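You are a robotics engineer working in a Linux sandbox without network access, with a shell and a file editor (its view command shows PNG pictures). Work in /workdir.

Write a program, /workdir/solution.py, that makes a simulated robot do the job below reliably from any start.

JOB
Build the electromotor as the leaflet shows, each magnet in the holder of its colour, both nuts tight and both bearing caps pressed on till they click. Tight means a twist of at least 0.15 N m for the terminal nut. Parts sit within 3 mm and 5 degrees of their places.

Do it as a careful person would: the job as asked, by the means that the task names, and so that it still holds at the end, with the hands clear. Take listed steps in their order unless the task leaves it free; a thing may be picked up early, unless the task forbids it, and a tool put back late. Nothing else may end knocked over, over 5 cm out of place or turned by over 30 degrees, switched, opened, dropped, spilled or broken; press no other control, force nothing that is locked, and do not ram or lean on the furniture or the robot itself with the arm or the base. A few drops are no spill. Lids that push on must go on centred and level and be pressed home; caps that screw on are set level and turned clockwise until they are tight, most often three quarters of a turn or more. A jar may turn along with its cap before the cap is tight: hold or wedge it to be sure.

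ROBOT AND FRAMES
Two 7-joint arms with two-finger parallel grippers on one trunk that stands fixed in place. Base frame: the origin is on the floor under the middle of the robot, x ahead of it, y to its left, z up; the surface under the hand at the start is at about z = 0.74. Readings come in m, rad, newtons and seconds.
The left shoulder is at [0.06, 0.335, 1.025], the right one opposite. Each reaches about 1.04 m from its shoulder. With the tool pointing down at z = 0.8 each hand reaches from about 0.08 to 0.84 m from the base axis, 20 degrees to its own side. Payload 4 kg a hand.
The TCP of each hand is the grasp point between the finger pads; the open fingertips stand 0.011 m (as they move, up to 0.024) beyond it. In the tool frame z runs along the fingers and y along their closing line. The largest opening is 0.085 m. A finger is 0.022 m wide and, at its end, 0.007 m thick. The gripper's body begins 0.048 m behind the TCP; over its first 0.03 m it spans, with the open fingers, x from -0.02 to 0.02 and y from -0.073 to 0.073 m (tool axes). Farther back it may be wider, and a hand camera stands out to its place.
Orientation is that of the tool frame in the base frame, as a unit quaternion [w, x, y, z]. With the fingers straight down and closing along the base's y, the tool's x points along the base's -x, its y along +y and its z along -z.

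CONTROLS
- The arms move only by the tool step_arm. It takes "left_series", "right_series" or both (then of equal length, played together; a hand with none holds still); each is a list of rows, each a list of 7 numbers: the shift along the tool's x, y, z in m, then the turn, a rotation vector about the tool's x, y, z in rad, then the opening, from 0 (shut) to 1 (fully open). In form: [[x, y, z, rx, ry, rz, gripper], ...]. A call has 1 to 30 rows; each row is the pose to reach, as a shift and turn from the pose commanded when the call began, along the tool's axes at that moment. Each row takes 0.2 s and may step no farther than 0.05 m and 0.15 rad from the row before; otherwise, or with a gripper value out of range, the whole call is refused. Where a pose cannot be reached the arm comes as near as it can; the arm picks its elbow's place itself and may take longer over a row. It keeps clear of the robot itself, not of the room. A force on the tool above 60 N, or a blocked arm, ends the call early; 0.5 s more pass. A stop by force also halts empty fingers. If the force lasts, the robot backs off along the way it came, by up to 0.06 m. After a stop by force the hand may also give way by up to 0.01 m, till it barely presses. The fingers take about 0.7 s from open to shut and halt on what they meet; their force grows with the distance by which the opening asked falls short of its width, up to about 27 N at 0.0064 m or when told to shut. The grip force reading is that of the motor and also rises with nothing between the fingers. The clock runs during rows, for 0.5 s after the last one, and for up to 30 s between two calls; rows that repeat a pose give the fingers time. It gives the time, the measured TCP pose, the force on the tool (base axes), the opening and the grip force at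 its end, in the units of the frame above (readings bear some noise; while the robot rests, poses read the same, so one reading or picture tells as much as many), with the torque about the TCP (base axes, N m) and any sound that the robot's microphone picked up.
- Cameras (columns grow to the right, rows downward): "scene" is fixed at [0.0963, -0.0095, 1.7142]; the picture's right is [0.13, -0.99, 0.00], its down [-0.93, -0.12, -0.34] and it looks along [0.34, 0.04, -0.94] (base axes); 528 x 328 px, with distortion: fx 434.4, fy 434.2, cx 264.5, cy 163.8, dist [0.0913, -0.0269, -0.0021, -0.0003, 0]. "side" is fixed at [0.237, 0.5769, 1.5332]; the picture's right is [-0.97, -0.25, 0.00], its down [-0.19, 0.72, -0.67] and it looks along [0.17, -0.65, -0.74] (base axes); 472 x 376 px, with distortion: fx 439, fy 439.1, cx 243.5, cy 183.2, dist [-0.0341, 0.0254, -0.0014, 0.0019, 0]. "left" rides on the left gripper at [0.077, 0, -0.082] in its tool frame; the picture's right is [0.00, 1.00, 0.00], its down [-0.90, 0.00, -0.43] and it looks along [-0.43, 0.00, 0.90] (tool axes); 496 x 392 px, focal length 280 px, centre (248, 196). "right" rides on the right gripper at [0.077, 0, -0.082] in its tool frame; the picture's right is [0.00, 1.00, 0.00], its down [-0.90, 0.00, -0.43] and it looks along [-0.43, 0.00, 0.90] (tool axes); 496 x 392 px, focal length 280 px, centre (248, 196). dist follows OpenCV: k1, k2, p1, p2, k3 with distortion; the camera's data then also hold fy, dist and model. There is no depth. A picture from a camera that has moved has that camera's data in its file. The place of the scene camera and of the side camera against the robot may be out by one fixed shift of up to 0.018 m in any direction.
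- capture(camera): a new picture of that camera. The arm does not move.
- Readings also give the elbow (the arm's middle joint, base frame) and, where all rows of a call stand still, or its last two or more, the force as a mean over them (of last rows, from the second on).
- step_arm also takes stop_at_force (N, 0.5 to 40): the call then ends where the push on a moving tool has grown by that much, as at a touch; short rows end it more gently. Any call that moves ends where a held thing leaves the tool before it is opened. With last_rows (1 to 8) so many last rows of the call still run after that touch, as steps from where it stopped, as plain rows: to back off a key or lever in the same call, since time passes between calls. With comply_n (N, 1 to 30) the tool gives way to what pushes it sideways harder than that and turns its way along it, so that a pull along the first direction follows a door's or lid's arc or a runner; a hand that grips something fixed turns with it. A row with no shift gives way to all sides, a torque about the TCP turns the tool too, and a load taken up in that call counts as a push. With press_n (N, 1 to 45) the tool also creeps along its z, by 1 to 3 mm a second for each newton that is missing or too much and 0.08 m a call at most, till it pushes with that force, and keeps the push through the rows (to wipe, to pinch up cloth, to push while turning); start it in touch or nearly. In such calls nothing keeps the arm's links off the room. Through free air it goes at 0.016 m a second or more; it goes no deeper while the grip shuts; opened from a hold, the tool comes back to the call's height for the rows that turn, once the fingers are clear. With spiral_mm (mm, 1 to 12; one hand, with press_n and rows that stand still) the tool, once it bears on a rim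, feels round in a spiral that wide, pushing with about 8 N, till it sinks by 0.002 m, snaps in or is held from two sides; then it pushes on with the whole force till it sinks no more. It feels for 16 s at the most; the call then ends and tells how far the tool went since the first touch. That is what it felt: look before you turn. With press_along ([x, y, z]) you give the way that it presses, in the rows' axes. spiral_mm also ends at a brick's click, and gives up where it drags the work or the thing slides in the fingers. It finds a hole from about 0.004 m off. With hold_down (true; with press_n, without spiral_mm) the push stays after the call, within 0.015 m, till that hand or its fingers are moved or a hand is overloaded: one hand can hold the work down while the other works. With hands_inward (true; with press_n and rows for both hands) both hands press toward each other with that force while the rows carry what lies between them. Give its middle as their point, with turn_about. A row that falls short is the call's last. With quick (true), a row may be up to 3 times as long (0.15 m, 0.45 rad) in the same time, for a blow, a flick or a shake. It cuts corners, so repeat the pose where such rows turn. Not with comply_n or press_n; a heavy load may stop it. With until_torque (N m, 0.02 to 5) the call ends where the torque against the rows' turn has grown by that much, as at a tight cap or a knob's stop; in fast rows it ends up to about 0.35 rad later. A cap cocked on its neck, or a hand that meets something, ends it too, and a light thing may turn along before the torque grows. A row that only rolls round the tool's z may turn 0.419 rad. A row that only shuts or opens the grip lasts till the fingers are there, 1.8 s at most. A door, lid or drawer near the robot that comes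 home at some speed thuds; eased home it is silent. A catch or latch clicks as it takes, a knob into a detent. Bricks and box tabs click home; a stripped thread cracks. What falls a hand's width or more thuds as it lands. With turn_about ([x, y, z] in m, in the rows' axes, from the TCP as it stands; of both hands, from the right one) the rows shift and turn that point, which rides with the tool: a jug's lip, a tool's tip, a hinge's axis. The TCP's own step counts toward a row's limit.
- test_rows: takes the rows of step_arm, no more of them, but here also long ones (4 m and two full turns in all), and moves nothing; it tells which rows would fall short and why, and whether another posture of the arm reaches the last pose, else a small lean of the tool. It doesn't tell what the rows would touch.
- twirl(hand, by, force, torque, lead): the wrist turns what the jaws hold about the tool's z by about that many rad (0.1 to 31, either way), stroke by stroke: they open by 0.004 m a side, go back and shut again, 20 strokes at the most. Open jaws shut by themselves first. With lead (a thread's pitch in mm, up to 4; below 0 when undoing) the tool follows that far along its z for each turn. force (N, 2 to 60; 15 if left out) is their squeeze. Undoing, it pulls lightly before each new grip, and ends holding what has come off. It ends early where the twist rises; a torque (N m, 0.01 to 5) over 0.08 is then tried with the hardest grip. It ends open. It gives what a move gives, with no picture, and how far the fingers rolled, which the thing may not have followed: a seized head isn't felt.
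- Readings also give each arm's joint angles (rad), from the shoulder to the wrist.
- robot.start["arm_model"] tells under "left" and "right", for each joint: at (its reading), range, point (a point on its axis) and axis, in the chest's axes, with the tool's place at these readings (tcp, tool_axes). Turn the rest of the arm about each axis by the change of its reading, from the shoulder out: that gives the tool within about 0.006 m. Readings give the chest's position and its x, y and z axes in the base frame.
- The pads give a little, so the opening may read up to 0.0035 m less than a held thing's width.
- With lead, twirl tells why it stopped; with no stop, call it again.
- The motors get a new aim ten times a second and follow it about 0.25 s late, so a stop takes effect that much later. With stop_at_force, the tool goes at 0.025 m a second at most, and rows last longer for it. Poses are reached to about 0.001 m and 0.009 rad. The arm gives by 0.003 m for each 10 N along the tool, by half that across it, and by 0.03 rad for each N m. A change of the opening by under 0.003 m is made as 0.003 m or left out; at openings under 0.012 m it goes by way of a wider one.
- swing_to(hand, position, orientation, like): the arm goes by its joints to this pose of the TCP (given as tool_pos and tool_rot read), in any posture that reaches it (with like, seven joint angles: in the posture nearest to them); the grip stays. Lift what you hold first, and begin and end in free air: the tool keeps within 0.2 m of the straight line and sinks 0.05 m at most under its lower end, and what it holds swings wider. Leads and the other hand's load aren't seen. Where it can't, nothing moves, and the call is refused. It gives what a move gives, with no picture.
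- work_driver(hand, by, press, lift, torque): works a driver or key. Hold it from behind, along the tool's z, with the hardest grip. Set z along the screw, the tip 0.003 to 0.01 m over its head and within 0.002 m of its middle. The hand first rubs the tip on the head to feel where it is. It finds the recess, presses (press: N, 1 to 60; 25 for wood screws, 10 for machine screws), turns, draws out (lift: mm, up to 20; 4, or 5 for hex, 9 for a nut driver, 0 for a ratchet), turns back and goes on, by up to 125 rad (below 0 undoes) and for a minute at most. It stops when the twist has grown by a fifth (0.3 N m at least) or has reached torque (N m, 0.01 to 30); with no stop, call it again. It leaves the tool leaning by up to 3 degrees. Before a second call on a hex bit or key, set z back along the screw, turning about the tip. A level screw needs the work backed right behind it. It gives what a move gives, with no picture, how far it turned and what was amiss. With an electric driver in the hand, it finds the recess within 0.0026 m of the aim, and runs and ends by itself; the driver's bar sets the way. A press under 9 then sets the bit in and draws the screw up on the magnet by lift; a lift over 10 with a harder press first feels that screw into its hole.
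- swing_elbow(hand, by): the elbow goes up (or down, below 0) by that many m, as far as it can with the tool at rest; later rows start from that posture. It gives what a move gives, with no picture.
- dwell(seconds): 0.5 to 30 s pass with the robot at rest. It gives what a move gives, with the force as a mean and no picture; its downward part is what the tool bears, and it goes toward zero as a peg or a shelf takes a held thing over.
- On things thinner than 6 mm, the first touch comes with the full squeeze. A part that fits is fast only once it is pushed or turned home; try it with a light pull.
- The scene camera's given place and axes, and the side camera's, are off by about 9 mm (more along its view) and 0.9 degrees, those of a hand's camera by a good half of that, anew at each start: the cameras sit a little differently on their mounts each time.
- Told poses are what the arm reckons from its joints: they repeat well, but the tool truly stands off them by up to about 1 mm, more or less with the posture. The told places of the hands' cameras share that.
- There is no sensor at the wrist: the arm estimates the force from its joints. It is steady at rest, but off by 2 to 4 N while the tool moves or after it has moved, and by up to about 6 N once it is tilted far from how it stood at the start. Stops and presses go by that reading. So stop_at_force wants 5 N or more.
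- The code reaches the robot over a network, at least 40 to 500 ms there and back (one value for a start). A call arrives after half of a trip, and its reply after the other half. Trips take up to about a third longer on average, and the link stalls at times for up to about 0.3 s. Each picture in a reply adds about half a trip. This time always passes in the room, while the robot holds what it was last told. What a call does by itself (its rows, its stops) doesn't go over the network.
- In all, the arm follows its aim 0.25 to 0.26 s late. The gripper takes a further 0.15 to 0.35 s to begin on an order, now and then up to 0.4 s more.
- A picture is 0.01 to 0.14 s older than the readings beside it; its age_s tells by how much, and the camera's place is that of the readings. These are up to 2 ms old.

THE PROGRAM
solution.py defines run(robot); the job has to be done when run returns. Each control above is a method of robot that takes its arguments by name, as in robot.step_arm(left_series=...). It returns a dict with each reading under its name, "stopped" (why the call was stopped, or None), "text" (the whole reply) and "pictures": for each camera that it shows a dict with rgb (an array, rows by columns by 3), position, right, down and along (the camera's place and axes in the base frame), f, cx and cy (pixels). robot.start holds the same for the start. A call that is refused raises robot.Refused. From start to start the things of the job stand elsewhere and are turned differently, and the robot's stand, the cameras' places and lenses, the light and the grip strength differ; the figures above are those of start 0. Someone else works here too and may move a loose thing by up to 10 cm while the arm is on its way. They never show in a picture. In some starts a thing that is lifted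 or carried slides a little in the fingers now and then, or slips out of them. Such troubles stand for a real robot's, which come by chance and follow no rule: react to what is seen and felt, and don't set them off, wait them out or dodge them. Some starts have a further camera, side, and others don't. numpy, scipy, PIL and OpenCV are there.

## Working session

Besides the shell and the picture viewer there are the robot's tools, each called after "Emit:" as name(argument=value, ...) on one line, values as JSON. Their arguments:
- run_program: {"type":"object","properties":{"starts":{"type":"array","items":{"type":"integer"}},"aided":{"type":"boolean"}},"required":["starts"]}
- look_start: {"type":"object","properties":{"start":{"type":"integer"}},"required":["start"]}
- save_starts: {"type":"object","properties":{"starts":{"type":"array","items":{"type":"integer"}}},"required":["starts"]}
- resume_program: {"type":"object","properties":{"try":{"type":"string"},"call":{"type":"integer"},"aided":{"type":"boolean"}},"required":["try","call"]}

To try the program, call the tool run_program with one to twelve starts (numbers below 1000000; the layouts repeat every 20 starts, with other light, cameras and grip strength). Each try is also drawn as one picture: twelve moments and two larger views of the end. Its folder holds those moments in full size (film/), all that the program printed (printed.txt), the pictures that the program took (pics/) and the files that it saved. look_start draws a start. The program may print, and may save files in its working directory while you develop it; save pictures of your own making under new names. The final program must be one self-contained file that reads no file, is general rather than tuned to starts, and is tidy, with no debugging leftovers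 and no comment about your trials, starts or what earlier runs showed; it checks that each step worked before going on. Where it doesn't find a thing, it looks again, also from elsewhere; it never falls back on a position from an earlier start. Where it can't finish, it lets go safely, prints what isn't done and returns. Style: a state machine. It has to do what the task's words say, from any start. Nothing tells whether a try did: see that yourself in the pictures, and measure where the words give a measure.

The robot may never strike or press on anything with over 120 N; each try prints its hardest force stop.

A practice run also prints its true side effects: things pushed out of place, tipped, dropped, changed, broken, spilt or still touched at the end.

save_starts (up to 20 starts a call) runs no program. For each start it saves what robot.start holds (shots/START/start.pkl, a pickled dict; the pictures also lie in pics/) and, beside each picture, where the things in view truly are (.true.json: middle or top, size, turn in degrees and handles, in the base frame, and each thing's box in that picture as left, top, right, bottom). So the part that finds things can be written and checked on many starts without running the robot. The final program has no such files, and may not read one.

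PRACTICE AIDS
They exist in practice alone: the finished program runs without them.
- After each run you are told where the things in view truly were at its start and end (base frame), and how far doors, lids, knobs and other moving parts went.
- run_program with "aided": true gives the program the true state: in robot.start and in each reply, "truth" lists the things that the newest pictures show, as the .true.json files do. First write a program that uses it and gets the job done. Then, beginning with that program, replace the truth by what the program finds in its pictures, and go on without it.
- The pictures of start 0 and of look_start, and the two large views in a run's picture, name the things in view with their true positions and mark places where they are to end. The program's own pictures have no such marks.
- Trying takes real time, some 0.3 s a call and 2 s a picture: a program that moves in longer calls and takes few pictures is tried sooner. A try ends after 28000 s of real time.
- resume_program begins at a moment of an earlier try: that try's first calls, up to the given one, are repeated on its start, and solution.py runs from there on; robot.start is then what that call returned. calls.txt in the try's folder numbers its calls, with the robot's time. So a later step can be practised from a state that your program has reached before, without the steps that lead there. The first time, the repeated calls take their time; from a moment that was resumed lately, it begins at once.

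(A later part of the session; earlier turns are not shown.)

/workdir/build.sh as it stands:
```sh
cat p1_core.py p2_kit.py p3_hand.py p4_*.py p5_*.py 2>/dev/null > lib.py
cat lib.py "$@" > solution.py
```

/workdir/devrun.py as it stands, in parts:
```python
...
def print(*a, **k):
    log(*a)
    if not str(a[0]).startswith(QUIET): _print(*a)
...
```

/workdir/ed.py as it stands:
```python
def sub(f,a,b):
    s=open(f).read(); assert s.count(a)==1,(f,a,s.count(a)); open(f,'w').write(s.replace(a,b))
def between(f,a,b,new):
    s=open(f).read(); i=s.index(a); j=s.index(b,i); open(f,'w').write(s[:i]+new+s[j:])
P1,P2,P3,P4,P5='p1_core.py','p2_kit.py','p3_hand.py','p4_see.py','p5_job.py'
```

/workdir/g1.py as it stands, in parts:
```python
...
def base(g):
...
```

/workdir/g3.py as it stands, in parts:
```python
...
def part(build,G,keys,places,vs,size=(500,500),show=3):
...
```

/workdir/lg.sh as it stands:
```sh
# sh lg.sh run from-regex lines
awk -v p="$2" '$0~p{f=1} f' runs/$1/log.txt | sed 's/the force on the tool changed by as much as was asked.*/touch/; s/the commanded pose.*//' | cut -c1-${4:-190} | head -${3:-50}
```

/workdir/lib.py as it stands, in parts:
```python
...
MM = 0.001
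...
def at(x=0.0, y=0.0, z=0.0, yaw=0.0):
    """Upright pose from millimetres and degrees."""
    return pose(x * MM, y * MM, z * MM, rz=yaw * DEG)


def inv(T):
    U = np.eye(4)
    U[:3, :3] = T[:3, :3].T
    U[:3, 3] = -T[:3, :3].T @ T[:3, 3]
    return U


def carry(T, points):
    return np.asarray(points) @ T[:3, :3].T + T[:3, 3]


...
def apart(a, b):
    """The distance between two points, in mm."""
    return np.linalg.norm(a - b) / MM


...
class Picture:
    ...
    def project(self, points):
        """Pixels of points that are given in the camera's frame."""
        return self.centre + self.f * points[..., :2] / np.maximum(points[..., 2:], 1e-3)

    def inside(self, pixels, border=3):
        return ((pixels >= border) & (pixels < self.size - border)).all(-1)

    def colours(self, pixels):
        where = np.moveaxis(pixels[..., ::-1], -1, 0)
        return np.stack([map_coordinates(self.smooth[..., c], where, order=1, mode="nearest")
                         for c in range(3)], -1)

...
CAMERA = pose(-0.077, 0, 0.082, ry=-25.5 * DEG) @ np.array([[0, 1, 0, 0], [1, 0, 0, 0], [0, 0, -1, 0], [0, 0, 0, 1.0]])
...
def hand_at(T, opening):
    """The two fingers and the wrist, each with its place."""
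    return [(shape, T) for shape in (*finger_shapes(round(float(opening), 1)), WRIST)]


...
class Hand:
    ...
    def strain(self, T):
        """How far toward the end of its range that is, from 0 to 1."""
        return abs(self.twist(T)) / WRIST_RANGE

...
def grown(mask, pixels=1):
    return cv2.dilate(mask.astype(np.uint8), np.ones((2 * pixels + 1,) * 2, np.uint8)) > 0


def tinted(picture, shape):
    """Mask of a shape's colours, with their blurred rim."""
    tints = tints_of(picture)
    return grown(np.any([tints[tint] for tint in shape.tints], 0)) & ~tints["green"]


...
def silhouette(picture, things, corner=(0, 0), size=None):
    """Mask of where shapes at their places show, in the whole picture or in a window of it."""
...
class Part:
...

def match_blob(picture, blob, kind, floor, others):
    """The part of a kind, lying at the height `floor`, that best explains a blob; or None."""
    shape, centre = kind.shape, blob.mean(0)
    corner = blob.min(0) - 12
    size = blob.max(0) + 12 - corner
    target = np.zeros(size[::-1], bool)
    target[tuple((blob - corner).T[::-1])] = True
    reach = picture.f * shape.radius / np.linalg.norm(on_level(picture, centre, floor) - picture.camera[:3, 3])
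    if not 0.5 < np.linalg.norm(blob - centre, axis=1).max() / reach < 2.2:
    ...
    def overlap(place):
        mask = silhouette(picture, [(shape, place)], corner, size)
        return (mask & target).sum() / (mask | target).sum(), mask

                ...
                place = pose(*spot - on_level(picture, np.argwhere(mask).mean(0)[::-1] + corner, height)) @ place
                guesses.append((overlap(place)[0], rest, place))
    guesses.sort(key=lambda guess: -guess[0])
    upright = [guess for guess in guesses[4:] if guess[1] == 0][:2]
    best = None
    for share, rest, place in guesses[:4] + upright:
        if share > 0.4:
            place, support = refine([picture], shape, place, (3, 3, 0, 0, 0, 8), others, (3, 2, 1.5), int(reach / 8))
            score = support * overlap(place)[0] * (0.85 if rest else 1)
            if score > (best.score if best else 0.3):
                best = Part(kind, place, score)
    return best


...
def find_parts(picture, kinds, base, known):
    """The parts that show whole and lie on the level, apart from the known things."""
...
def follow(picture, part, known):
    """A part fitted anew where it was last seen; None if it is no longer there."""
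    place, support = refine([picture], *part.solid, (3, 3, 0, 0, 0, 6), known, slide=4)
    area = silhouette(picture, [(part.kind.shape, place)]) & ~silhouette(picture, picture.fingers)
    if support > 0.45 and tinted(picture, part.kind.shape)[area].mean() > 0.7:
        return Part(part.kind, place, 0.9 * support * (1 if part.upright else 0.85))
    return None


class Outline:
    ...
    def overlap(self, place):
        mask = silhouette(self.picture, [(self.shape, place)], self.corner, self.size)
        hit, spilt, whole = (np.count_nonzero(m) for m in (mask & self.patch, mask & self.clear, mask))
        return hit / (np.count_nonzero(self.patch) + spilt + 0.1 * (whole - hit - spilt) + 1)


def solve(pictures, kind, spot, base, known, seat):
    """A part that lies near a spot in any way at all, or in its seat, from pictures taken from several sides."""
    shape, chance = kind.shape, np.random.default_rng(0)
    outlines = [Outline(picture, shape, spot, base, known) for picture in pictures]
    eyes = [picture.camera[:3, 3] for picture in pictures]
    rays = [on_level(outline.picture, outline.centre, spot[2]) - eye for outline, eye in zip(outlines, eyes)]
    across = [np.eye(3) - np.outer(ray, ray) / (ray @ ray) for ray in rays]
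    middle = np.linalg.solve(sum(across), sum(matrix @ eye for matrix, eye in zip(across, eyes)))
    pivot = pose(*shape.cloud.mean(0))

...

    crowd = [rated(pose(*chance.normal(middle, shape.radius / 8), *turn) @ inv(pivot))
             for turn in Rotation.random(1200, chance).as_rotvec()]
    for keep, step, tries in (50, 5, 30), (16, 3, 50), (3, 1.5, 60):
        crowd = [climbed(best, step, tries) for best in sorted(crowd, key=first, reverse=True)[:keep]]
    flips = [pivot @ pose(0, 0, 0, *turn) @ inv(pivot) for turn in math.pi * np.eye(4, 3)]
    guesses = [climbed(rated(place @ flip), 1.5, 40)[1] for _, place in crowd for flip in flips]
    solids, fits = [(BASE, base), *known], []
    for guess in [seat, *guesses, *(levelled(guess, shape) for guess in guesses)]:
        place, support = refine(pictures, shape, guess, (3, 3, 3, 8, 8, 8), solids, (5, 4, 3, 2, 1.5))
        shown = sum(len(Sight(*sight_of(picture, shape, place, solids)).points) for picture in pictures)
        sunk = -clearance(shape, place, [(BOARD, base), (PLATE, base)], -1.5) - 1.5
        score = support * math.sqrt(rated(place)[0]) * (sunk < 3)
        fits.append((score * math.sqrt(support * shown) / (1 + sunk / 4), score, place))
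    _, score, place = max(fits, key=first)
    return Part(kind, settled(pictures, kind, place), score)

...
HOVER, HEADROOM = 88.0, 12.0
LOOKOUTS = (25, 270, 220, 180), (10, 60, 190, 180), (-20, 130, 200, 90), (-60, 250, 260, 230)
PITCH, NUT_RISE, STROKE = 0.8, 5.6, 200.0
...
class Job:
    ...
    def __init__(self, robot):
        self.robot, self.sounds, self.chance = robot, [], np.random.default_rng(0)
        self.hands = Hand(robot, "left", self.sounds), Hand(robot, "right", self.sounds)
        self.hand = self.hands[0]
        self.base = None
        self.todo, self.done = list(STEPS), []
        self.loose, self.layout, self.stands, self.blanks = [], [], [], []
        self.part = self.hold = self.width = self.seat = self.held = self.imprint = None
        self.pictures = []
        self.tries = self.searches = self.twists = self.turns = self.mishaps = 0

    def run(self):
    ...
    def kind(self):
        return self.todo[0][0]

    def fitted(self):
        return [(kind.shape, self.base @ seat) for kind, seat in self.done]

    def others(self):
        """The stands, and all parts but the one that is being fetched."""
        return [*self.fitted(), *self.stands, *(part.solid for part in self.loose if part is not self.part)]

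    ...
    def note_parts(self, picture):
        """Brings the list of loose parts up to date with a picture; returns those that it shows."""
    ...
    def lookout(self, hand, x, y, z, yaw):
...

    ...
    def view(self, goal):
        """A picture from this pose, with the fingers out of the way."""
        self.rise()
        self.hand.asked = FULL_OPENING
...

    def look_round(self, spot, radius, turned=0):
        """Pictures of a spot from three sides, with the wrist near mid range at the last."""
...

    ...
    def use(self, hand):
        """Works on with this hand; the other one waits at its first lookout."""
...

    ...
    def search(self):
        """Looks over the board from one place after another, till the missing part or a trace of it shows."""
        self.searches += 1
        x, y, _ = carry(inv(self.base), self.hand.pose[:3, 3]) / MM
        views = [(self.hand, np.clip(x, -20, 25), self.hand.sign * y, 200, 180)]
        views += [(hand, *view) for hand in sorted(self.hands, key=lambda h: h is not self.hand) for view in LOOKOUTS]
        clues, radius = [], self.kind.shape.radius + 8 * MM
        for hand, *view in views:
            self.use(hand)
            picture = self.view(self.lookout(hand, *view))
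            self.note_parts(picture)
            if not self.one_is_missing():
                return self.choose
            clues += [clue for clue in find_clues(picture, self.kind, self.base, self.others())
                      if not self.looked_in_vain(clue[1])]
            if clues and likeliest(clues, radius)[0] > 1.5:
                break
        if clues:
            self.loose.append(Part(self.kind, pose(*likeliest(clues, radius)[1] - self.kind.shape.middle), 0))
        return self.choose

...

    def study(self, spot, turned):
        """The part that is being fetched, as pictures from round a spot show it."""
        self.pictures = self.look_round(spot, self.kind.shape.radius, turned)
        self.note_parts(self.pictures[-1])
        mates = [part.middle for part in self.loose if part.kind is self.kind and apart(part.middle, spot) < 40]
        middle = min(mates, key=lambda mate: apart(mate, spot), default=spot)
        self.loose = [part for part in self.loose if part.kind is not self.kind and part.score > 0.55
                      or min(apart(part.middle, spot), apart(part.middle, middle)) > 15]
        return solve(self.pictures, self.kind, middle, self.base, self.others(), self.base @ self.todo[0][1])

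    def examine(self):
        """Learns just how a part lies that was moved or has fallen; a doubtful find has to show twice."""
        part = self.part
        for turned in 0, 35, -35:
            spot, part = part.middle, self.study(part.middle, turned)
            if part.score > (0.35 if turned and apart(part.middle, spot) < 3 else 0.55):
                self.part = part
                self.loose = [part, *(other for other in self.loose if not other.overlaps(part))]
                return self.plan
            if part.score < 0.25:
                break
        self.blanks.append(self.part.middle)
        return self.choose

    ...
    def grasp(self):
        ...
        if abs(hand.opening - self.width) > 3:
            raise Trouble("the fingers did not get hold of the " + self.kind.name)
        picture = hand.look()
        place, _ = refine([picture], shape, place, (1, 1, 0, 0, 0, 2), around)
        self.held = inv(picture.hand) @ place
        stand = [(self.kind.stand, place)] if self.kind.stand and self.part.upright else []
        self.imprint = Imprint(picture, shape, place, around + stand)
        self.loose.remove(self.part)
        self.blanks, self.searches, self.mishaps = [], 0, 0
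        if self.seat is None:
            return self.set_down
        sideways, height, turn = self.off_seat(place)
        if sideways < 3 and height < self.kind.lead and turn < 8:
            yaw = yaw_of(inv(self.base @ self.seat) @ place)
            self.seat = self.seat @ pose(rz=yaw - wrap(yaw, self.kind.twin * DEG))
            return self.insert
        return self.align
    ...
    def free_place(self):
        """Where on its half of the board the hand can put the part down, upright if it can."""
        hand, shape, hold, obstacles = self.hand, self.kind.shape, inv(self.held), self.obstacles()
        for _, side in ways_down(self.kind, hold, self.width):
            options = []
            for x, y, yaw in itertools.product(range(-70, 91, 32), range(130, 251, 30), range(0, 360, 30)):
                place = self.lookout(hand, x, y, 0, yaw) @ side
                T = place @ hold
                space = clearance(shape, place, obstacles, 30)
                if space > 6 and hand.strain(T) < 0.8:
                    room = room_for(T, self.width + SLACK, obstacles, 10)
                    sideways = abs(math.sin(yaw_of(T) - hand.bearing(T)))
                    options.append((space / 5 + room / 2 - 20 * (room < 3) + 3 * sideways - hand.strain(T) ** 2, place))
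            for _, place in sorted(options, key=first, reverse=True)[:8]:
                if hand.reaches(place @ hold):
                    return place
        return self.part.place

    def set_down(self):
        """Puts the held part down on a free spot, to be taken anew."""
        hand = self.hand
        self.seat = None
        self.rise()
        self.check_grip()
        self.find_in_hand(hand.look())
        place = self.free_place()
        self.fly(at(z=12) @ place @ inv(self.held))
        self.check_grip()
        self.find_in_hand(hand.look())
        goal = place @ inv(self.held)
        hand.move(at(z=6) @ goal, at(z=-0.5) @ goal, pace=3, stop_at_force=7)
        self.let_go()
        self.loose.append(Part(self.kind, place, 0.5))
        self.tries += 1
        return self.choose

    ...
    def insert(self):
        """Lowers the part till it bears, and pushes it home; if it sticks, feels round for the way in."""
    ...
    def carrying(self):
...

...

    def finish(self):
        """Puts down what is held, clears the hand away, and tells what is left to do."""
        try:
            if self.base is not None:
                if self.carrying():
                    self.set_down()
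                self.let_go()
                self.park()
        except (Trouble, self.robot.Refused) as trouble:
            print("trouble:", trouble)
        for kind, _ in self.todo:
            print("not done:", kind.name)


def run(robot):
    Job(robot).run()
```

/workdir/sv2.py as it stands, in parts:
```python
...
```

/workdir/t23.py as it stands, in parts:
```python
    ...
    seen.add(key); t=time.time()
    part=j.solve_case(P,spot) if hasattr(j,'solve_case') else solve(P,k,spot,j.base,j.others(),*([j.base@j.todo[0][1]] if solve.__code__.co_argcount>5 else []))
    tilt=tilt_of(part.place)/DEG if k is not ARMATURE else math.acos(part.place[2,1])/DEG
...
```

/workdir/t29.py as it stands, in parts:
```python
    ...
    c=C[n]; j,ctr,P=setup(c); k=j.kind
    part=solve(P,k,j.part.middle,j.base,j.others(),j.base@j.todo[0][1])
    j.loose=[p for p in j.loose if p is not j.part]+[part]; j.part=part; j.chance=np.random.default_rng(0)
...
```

```bash
cd /workdir && sh lg.sh 029_start57 "DROP terminal nut seat" 60 150 | grep "shot\|DROP\|truth" | head -12;  sh lg.sh 029_start58 "DROP brush" 44 200 | grep -v "seen"; n=$(sh lg.sh 029_start57 "DROP terminal nut seat" 60 150 | grep -o "shot [0-9]*" | head -1 | cut -d' ' -f2); python3 sv2.py 024_start20:11 029_start57:$n 029_start57:$((n+2)) 029_start57:$((n+3)) 029_start57:$((n+6)) 029_start57:$((n+7)) 3
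```

```text
DROP terminal nut seat 0.19 [ 44. -38.  80.]
   [325 shot 86]
     truth [([141, 12, 7], 180), ([-44, -37, 35], 0)]
   [327 shot 87]
     truth [([141, 12, 7], 180), ([-44, -37, 35], 0)]
   [329 shot 88]
     truth [([141, 12, 7], 180), ([-44, -37, 35], 0)]
   [331 shot 89]
     truth [([141, 12, 7], 180), ([-44, -37, 35], 0)]
   [333 shot 90]
     truth [([141, 12, 7], 180), ([-44, -37, 35], 0)]
   [335 shot 91]
DROP brush holder seat 0.33 [ 30. -38.  93.]
trouble: injected drop
recover call 109 t=173.0 brush holder right [ 35.7 -37.6 121.   -0.5  -5.9  -0.5] open 0.0 wrist 116
choose call 110 t=174.0 brush holder right [ 35.7 -37.6 121.   -0.5  -5.9  -0.5] open 0.0 wrist 116
search call 110 t=174.0 brush holder right [ 35.7 -37.6 121.   -0.5  -5.9  -0.5] open 0.0 wrist 116
   [113 shot 36]
     truth [([-30, -38, 42], 0), ([7, -28, 47], 17)]
   [115 shot 37]
     truth [([-30, -38, 42], 0), ([7, -28, 47], 17)]
choose call 115 t=184.1 brush holder right [  24.6 -270.6  220.1   -0.2   -0.   179.9] open 85.3 wrist 2
examine call 115 t=184.1 brush holder right [  24.6 -270.6  220.1   -0.2   -0.   179.9] open 85.3 wrist 2
   [117 shot 38]
     truth [([-30, -38, 42], 0), ([7, -28, 47], 17)]
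   [120 shot 39]
     truth [([-30, -38, 42], 0), ([7, -28, 47], 17)]
   [122 shot 40]
     truth [([-30, -38, 42], 0), ([7, -28, 47], 17)]
     solved [  7. -29.  46.] from [ 14. -35.  28.] tilt 16 s0.82
plan call 122 t=199.8 brush holder right [  12.7  -35.   132.9    0.2   -0.  -148.2] open 85.3 wrist -8
   [123 test] every row is in reach
     pinch 4 width 44.1 tilt 16 cam -0.01 side 0.27 put up 1 tilt 0 26.8s
grasp call 123 t=199.8 brush holder right [  12.7  -35.   132.9    0.2   -0.  -148.2] open 85.3 wrist -8
   [127 shot 41]
     truth [([-30, -38, 42], 0), ([12, -30, 42], 0)]
     refine grasp part moved [ 0.04 -0.01 -0.06  0.    0.   -0.01] 0.73
     refine grasp part moved [-0.07 -0.2  -0.37 -0.2   0.14  0.68] 0.33
trouble: the brush holder is not between the fingers
recover call 127 t=228.8 brush holder right [  15.9  -18.2   52.4    8.6  -18.1 -131.8] open 48.4 wrist -21
choose call 130 t=232.4 brush holder right [  15.6  -17.4  111.3    0.    -0.  -132.8] open 48.4 wrist 3
examine call 130 t=232.4 brush holder right [  15.6  -17.4  111.3    0.    -0.  -132.8] open 48.4 wrist 3
   [132 shot 42]
     truth [([-30, -38, 42], 0), ([12, -30, 42], 0)]
   [135 shot 43]
     truth [([-30, -38, 42], 0), ([12, -30, 42], 0)]
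   [137 shot 44]
     truth [([-30, -38, 42], 0), ([12, -30, 42], 0)]
     solved [ 31. -38.  37.] from [ 12. -30.  41.] tilt 0 s0.21
choose call 137 t=247.2 brush holder right [   7.1  -29.4  150.     0.    -0.3 -146.8] open 85.3 wrist -7
search call 137 t=247.2 brush holder right [   7.1  -29.4  150.     0.    -0.3 -146.8] open 85.3 wrist -7
   [139 shot 45]
```

View /workdir/v/a.png

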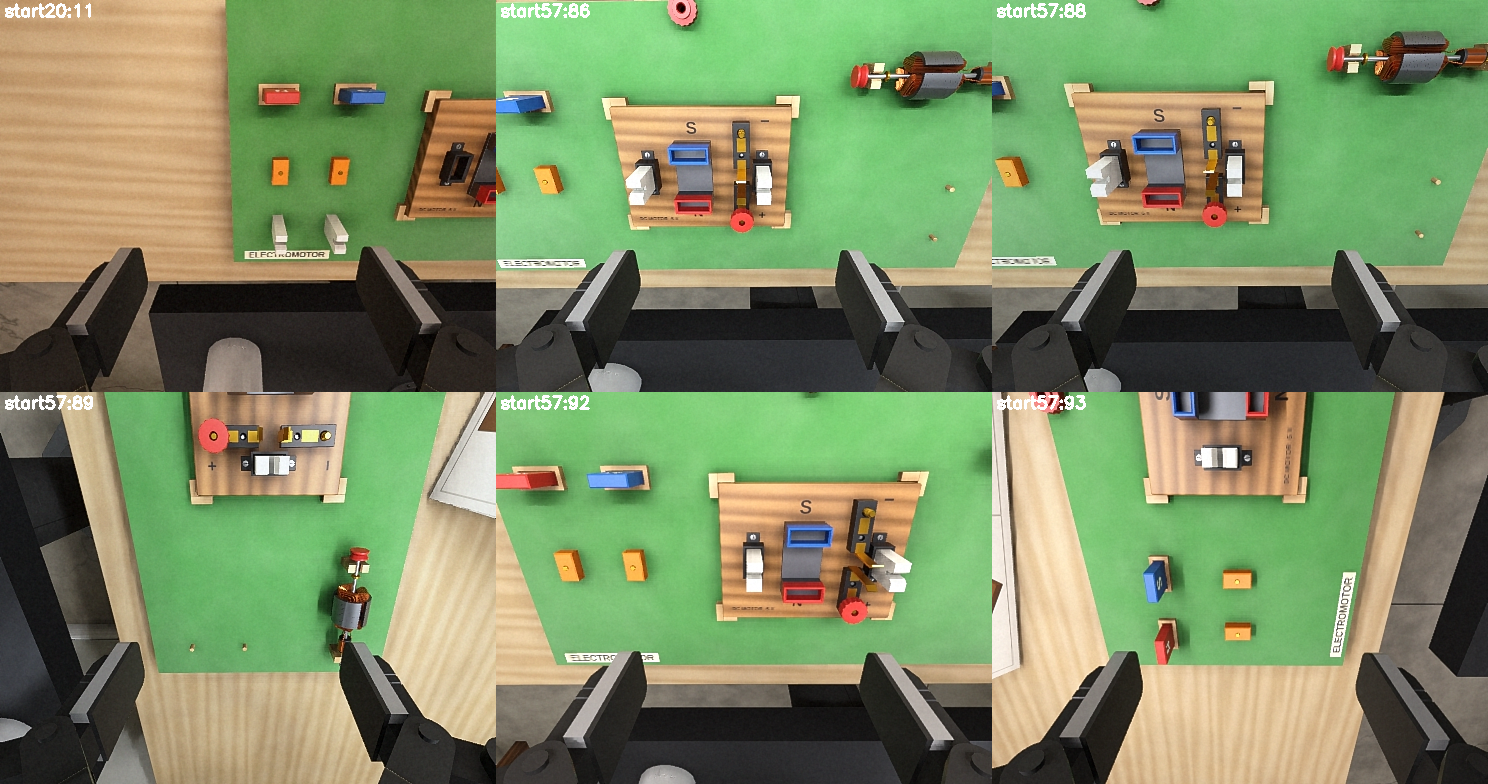

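```bash
cd /workdir && cat > t33.py <<'EOF'
from dev import *
class P(Picture):
    def __init__(s,T):
        s.f=280; s.centre=np.array([248,196.]); s.size=np.array([496,392]); s.camera=T@CAMERA; s.fingers=hand_at(T,85)[:2]
def cover(views):
    xs=np.arange(200,-161,-20); ys=np.arange(400,-401,-20); N=np.zeros((len(xs),len(ys)),int)
    for sign in 1,-1:
        for x,y,z,yaw in views:
            T=at(x,sign*y,z,sign*yaw); p=P(T); hid=grown(silhouette(p,p.fingers),2)
            for i,a in enumerate(xs):
                for k,b in enumerate(ys):
                    pts=np.array([(a+u,b+v,w) for u in(-18,18) for v in(-18,18) for w in(0,20)])*MM
                    q=p.project(carry(inv(p.camera),pts))
                    N[i,k]+=p.inside(q).all() and not hid[tuple(q.astype(int).T[::-1])].any() and np.linalg.norm(pts[0]-p.camera[:3,3])<0.42
    for a,r in zip(xs,N): print('%4d'%a,''.join(str(n) if n else '.' for n in r))
cover(eval(sys.argv[1]))
EOF
python3 t33.py "LOOKOUTS"; python3 t33.py "[(25, 270, 220, 180), (10, 60, 190, 180), (-20, 130, 200, 90), (-60, 250, 260, 230),(70,110,270,180),(-70,60,230,180)]"; python3 cases.py 029 | grep -o "[0-9]* 029_58[^|]*"
```

```text
 200 ......1111111...............111111.......
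 180 ........1111111...........1111111........
 160 ........1112211111.....1111122111........
 140 .........1222211111...1112222221.........
 120 1111111113333332211...1133333333111111111
 100 11111111244444444332223355444444211111111
  80 11221112244444454332223455444444221121111
  60 11222233444444554432223555544444433222111
  40 11222333444444554432223555544444433322111
  20 12222333444444554432223555544444433322111
   0 12223334444445554442224555554444443332111
 -20 12233334444445554442224555554444443333111
 -40 11333344444455554432234555555444444333211
 -60 12333344444455554432224555555444444333221
 -80 22333344443345553222223344554333444332222
-100 11333444333434322222222243343333344332211
-120 11233332233433322222222223332333222222211
-140 11222232233333222222222223332333222222211
-160 11222222232222222222222222332333222221111
 200 ......1111111...............111111.......
 180 ....111122222222222222222222222221111....
 160 ...1111122233233332222233322332221111....
 140 ...111111233333333322233333333321111.....
 120 11122222244444544332223354444444222211111
 100 11122222355555666554445576555555322211111
  80 11232223355555676554445676555555332221111
  60 11223344555555676654445766655555544222111
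  40 11223444555555676654445766655555544322111
  20 12222445666667888876667888876666653322111
   0 12223346666668887886667888886666653332111
 -20 12233336666668887786657888886666553333111
 -40 11333355566688887764567888888655555333211
 -60 12333355555588886654446888877555555333221
 -80 22333355554467775444445566776444555332222
-100 11333555444656544444444465565444455332211
-120 11233443344655544444444445554444333222211
-140 11222343344555444444444445553444332222211
-160 11222233343344444444444444543444322221111
58 029_58:21 g post [-78, 235, 24] 0  0 s0.92 
59 029_58:38 holder [7, -28, 47] 17  16 s0.82
60 029_58:42 holder [12, -30, 42] 0  0 s0.21 
61 029_58:54 holder [-30, -38, 42] 0  92 s0.10 
62 029_58:66 holder [12, -30, 42] 0  74 s0.17
63 029_58:78 holder [-30, -38, 42] 0  149 s0.07 
64 029_58:90 holder [-30, -38, 42] 0  0 s0.00 
65 029_58:102 holder [-30, -38, 42] 0  7 s0.00
```

```bash
cd /workdir && RUNS="029" python3 t23.py -v 59 60 62
```

```text
59 h holder s0.71 err 0.8 tilt 15/17 4.1s 
60 h holder s0.21 err 20.7 tilt 0/0 3.7s BAD
62 h holder s0.23 err 29.8 tilt 54/0 4.2s BAD
2 bad of 3
```

View /workdir/v/a.png

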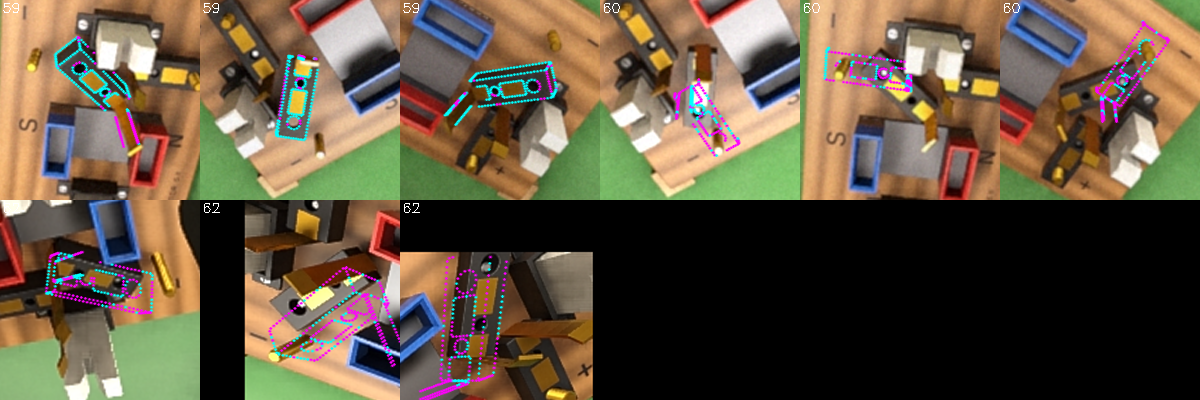

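```bash
cd /workdir && cat > /tmp/e.py <<'EOF'
import sys; sys.path.insert(0,'/workdir')
from ed import *
sub(P4,'''def solve(pictures, kind, spot, base, known, seat):
    """A part that lies near a spot in any way at all, or in its seat, from pictures taken from several sides."""''',
'''def solve(pictures, kind, spot, base, known, hints):
    """A part that lies near a spot in any way at all, or as hinted, from pictures taken from several sides."""''')
sub(P4,"for guess in [seat, *guesses,","for guess in [*hints, *guesses,")
between(P5,"    def study(self","    def examine(self):",'''    def study(self, supposed, turned):
        """The part that is being fetched, as pictures from round its supposed place show it."""
        self.pictures = self.look_round(supposed.middle, self.kind.shape.radius, turned)
        self.note_parts(self.pictures[-1])
        mates = [part for part in self.loose if part.kind is self.kind and apart(part.middle, supposed.middle) < 40]
        mate = min(mates, key=lambda part: apart(part.middle, supposed.middle), default=supposed)
        self.loose = [part for part in self.loose if part.kind is not self.kind and part.score > 0.55
                      or min(apart(part.middle, supposed.middle), apart(part.middle, mate.middle)) > 15]
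        hints = [supposed.place, mate.place, self.base @ self.todo[0][1]]
        return solve(self.pictures, self.kind, mate.middle, self.base, self.others(), hints)

''')
sub(P5,"""            spot, part = part.middle, self.study(part.middle, turned)
""","""            spot, part = part.middle, self.study(part, turned)
""")
sub('t23.py',"solve(P,k,spot,j.base,j.others(),*([j.base@j.todo[0][1]] if solve.__code__.co_argcount>5 else []))","solve(P,k,spot,j.base,j.others(),[j.part.place,j.base@j.todo[0][1],*(q.place for q in find_parts(P[-1],[k],j.base,[*j.fitted(),*j.stands]) if apart(q.middle,spot)<40)])")
sub('t29.py',"j.base@j.todo[0][1])","[j.base@j.todo[0][1]])")
# colour share in match_blob
sub(P4,'''            score = support * overlap(place)[0] * (0.85 if rest else 1)
''','''            score = support * overlap(place)[0] * min(colouring(picture, shape, place) / 0.8, 1) * (0.85 if rest else 1)
''')
sub(P4,'''def match_blob(''','''def colouring(picture, shape, place):
    """The share of a shape's patch in a picture that has its colours."""
    area = silhouette(picture, [(shape, place)]) & ~silhouette(picture, picture.fingers)
    return np.count_nonzero(tinted(picture, shape) & area) / (np.count_nonzero(area) + 1)


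def match_blob(''')
sub(P4,'''    area = silhouette(picture, [(part.kind.shape, place)]) & ~silhouette(picture, picture.fingers)
    if support > 0.45 and tinted(picture, part.kind.shape)[area].mean() > 0.7:
''','''    if support > 0.45 and support + colouring(picture, part.kind.shape, place) > 1.25:
''')
EOF
python3 /tmp/e.py && sh build.sh && RUNS="029" python3 t23.py 59 60 62 && python3 t11.py 024 | tail -4
```

```text
59 h holder s0.71 err 0.8 tilt 15/17 4.0s 
60 h holder s0.83 err 0.3 tilt 0/0 3.9s 
62 h holder s0.23 err 29.8 tilt 54/0 3.9s BAD
1 bad of 3
start20 11 ing post t0 [-75. 236.  24.] d6 0.46
start20 47 inal nut t90 [ 76. 237.  12.] d277 0.34
160 2 48.51473569869995
bearing post 19 [0.63 0.66 0.85]; brush holder 20 [0.72 0.72 0.77]; terminal nut 41 [0.51 0.86 0.93]; armature 8 [0.46 0.46 0.61]; bearing cap 36 [0.76 0.88 0.91]; red magnet 14 [0.49 0.55 0.7 ]; blue magnet 20 [0.63 0.64 0.72]; 
```

```bash
cd /workdir && cat > /tmp/e.py <<'EOF'
import sys; sys.path.insert(0,'/workdir')
from ed import *
sub(P5,"LOOKOUTS = (25, 270, 220, 180), (10, 60, 190, 180), (-20, 130, 200, 90), (-60, 250, 260, 230)",
 "LOOKOUTS = (25, 270, 220, 180), (10, 60, 190, 180), (70, 110, 270, 180), (-20, 130, 200, 90), (-60, 250, 260, 230)")
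sub(P5,"""        for hand, *view in views:
            self.use(hand)
            picture = self.view(self.lookout(hand, *view))
""","""        for hand, *view in views:
            self.use(hand)
            picture = self.view(self.lookout(hand, *view) @ at(yaw=20 * (self.searches % 3 - 1)))
""")
sub(P5,"self.loose, self.layout, self.stands, self.blanks = [], [], [], []","self.loose, self.layout, self.stands, self.blanks, self.blocked = [], [], [], [], []")
sub(P5,"self.blanks, self.searches, self.mishaps = [], 0, 0","self.blanks, self.blocked, self.searches, self.mishaps = [], [], 0, 0")
sub(P5,"""                if space > 6 and hand.strain(T) < 0.8:""","""                if space > 6 and hand.strain(T) < 0.8 and all(apart(spot, place[:3, 3]) > 45 for spot in self.blocked):""")
sub(P5,"""        place = self.free_place()
""","""        place = self.free_place()
        self.blocked.append(place[:3, 3])
""")
between(P5,"    def finish(self):","def run(robot):",'''    def unload(self):
        if self.carrying():
            self.set_down()

    def finish(self):
        """Puts down what is held, clears the hand away, and tells what is left to do."""
        for action in [self.unload] * 3 + [self.let_go, self.park] if self.base is not None else []:
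            try:
                action()
            except (Trouble, self.robot.Refused) as trouble:
                print("trouble:", trouble)
        for kind, _ in self.todo:
            print("not done:", kind.name)


''')
EOF
python3 /tmp/e.py && sh build.sh; grep -n "twirl\|placed terminal\|^screw\|^tighten\|^insert.*nut\|press 5 " runs/029_start51/log.txt | cut -c1-330; grep "twirl\|placed terminal\|^screw\|^tighten\|press 5 " runs/029_start43/log.txt | cut -c1-330
```

```text
387:insert call 313 t=593.3 terminal nut right [ -44.2  -37.7   79.6   -0.4    0.2 -149.9] open 23.5 wrist -32
389:     press 5 {} [-0.25 -0.16  5.75 -0.05  0.29  0.04] F [0.7 0.8 3.8] open 23.5
390:screw call 315 t=598.5 terminal nut right [ -44.1  -38.2   65.    -0.9   -0.4 -150. ] open 23.5 wrist -33
391:tighten call 343 t=713.6 terminal nut right [-44.1 -37.8  59.1   0.2   0.3 130.7] open 22.8 wrist -59
392:   [346 twirl t=729.6] fingers rolled: 0.035 | strokes: 2 | stopped: the twist at the wrist rose to the torque asked for
397:placed terminal nut [ 0.04  0.02 -0.36  0.14 -0.36  0.01] 0.95
440:insert call 380 t=784.3 terminal nut right [ 43.7 -37.7  79.9   0.1   0.2 150.4] open 23.3 wrist -41
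442:     press 5 {} [-0.22 -0.25  5.52  0.12  0.08  0.02] F [ 1.2 -0.4  4.1] open 23.3
443:screw call 382 t=789.8 terminal nut right [ 44.6 -38.3  65.1   0.2   0.3 150.3] open 23.3 wrist -40
444:tighten call 410 t=905.2 terminal nut right [ 44.1 -38.5  58.5  -0.2   0.2 122.9] open 23.5 wrist -66
445:   [413 twirl t=921.2] fingers rolled: 0.035 | strokes: 2 | stopped: the twist at the wrist rose to the torque asked for
450:placed terminal nut [-0.06 -0.02 -0.31 -0.17  0.51 -0.04] 0.99
     press 5 {} [-0.35  0.03  5.47  0.3   0.15 -0.2 ] F [ 0.8 -0.6  4.5] open 22.8
screw call 147 t=281.8 terminal nut right [ -44.2  -38.6   65.2   -0.4   -0.1 -150.2] open 22.8 wrist -35
tighten call 175 t=400.0 terminal nut right [-44.1 -39.   59.3  -0.    0.  126.6] open 22.8 wrist -58
   [178 twirl t=416.6] fingers rolled: 0.035 | strokes: 2 | stopped: the twist at the wrist rose to the torque asked for
placed terminal nut [ 0.02  0.02 -0.46  0.15 -0.16  0.02] 0.98
     press 5 {} [ 0.29 -0.16  5.21 -0.07 -0.44  0.01] F [ 0.  -0.5  5.6] open 23.599999999999998
screw call 214 t=485.2 terminal nut right [ 43.5 -37.9  65.2   0.1   0.4 150.3] open 23.6 wrist -38
tighten call 242 t=608.6 terminal nut right [ 44.  -37.8  58.5  -0.4   0.  118.9] open 23.2 wrist -63
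   [245 twirl t=625.3] fingers rolled: 0.017 | strokes: 2 | stopped: the twist at the wrist rose to the torque asked for
placed terminal nut [ 0.05 -0.02 -0.24 -0.17 -0.39  0.09] 0.98
```

```bash
cd /workdir && sh build.sh devrun.py x4.py && cp p5_job.py p5_job.v5.bak
```

```text
(no output)
```

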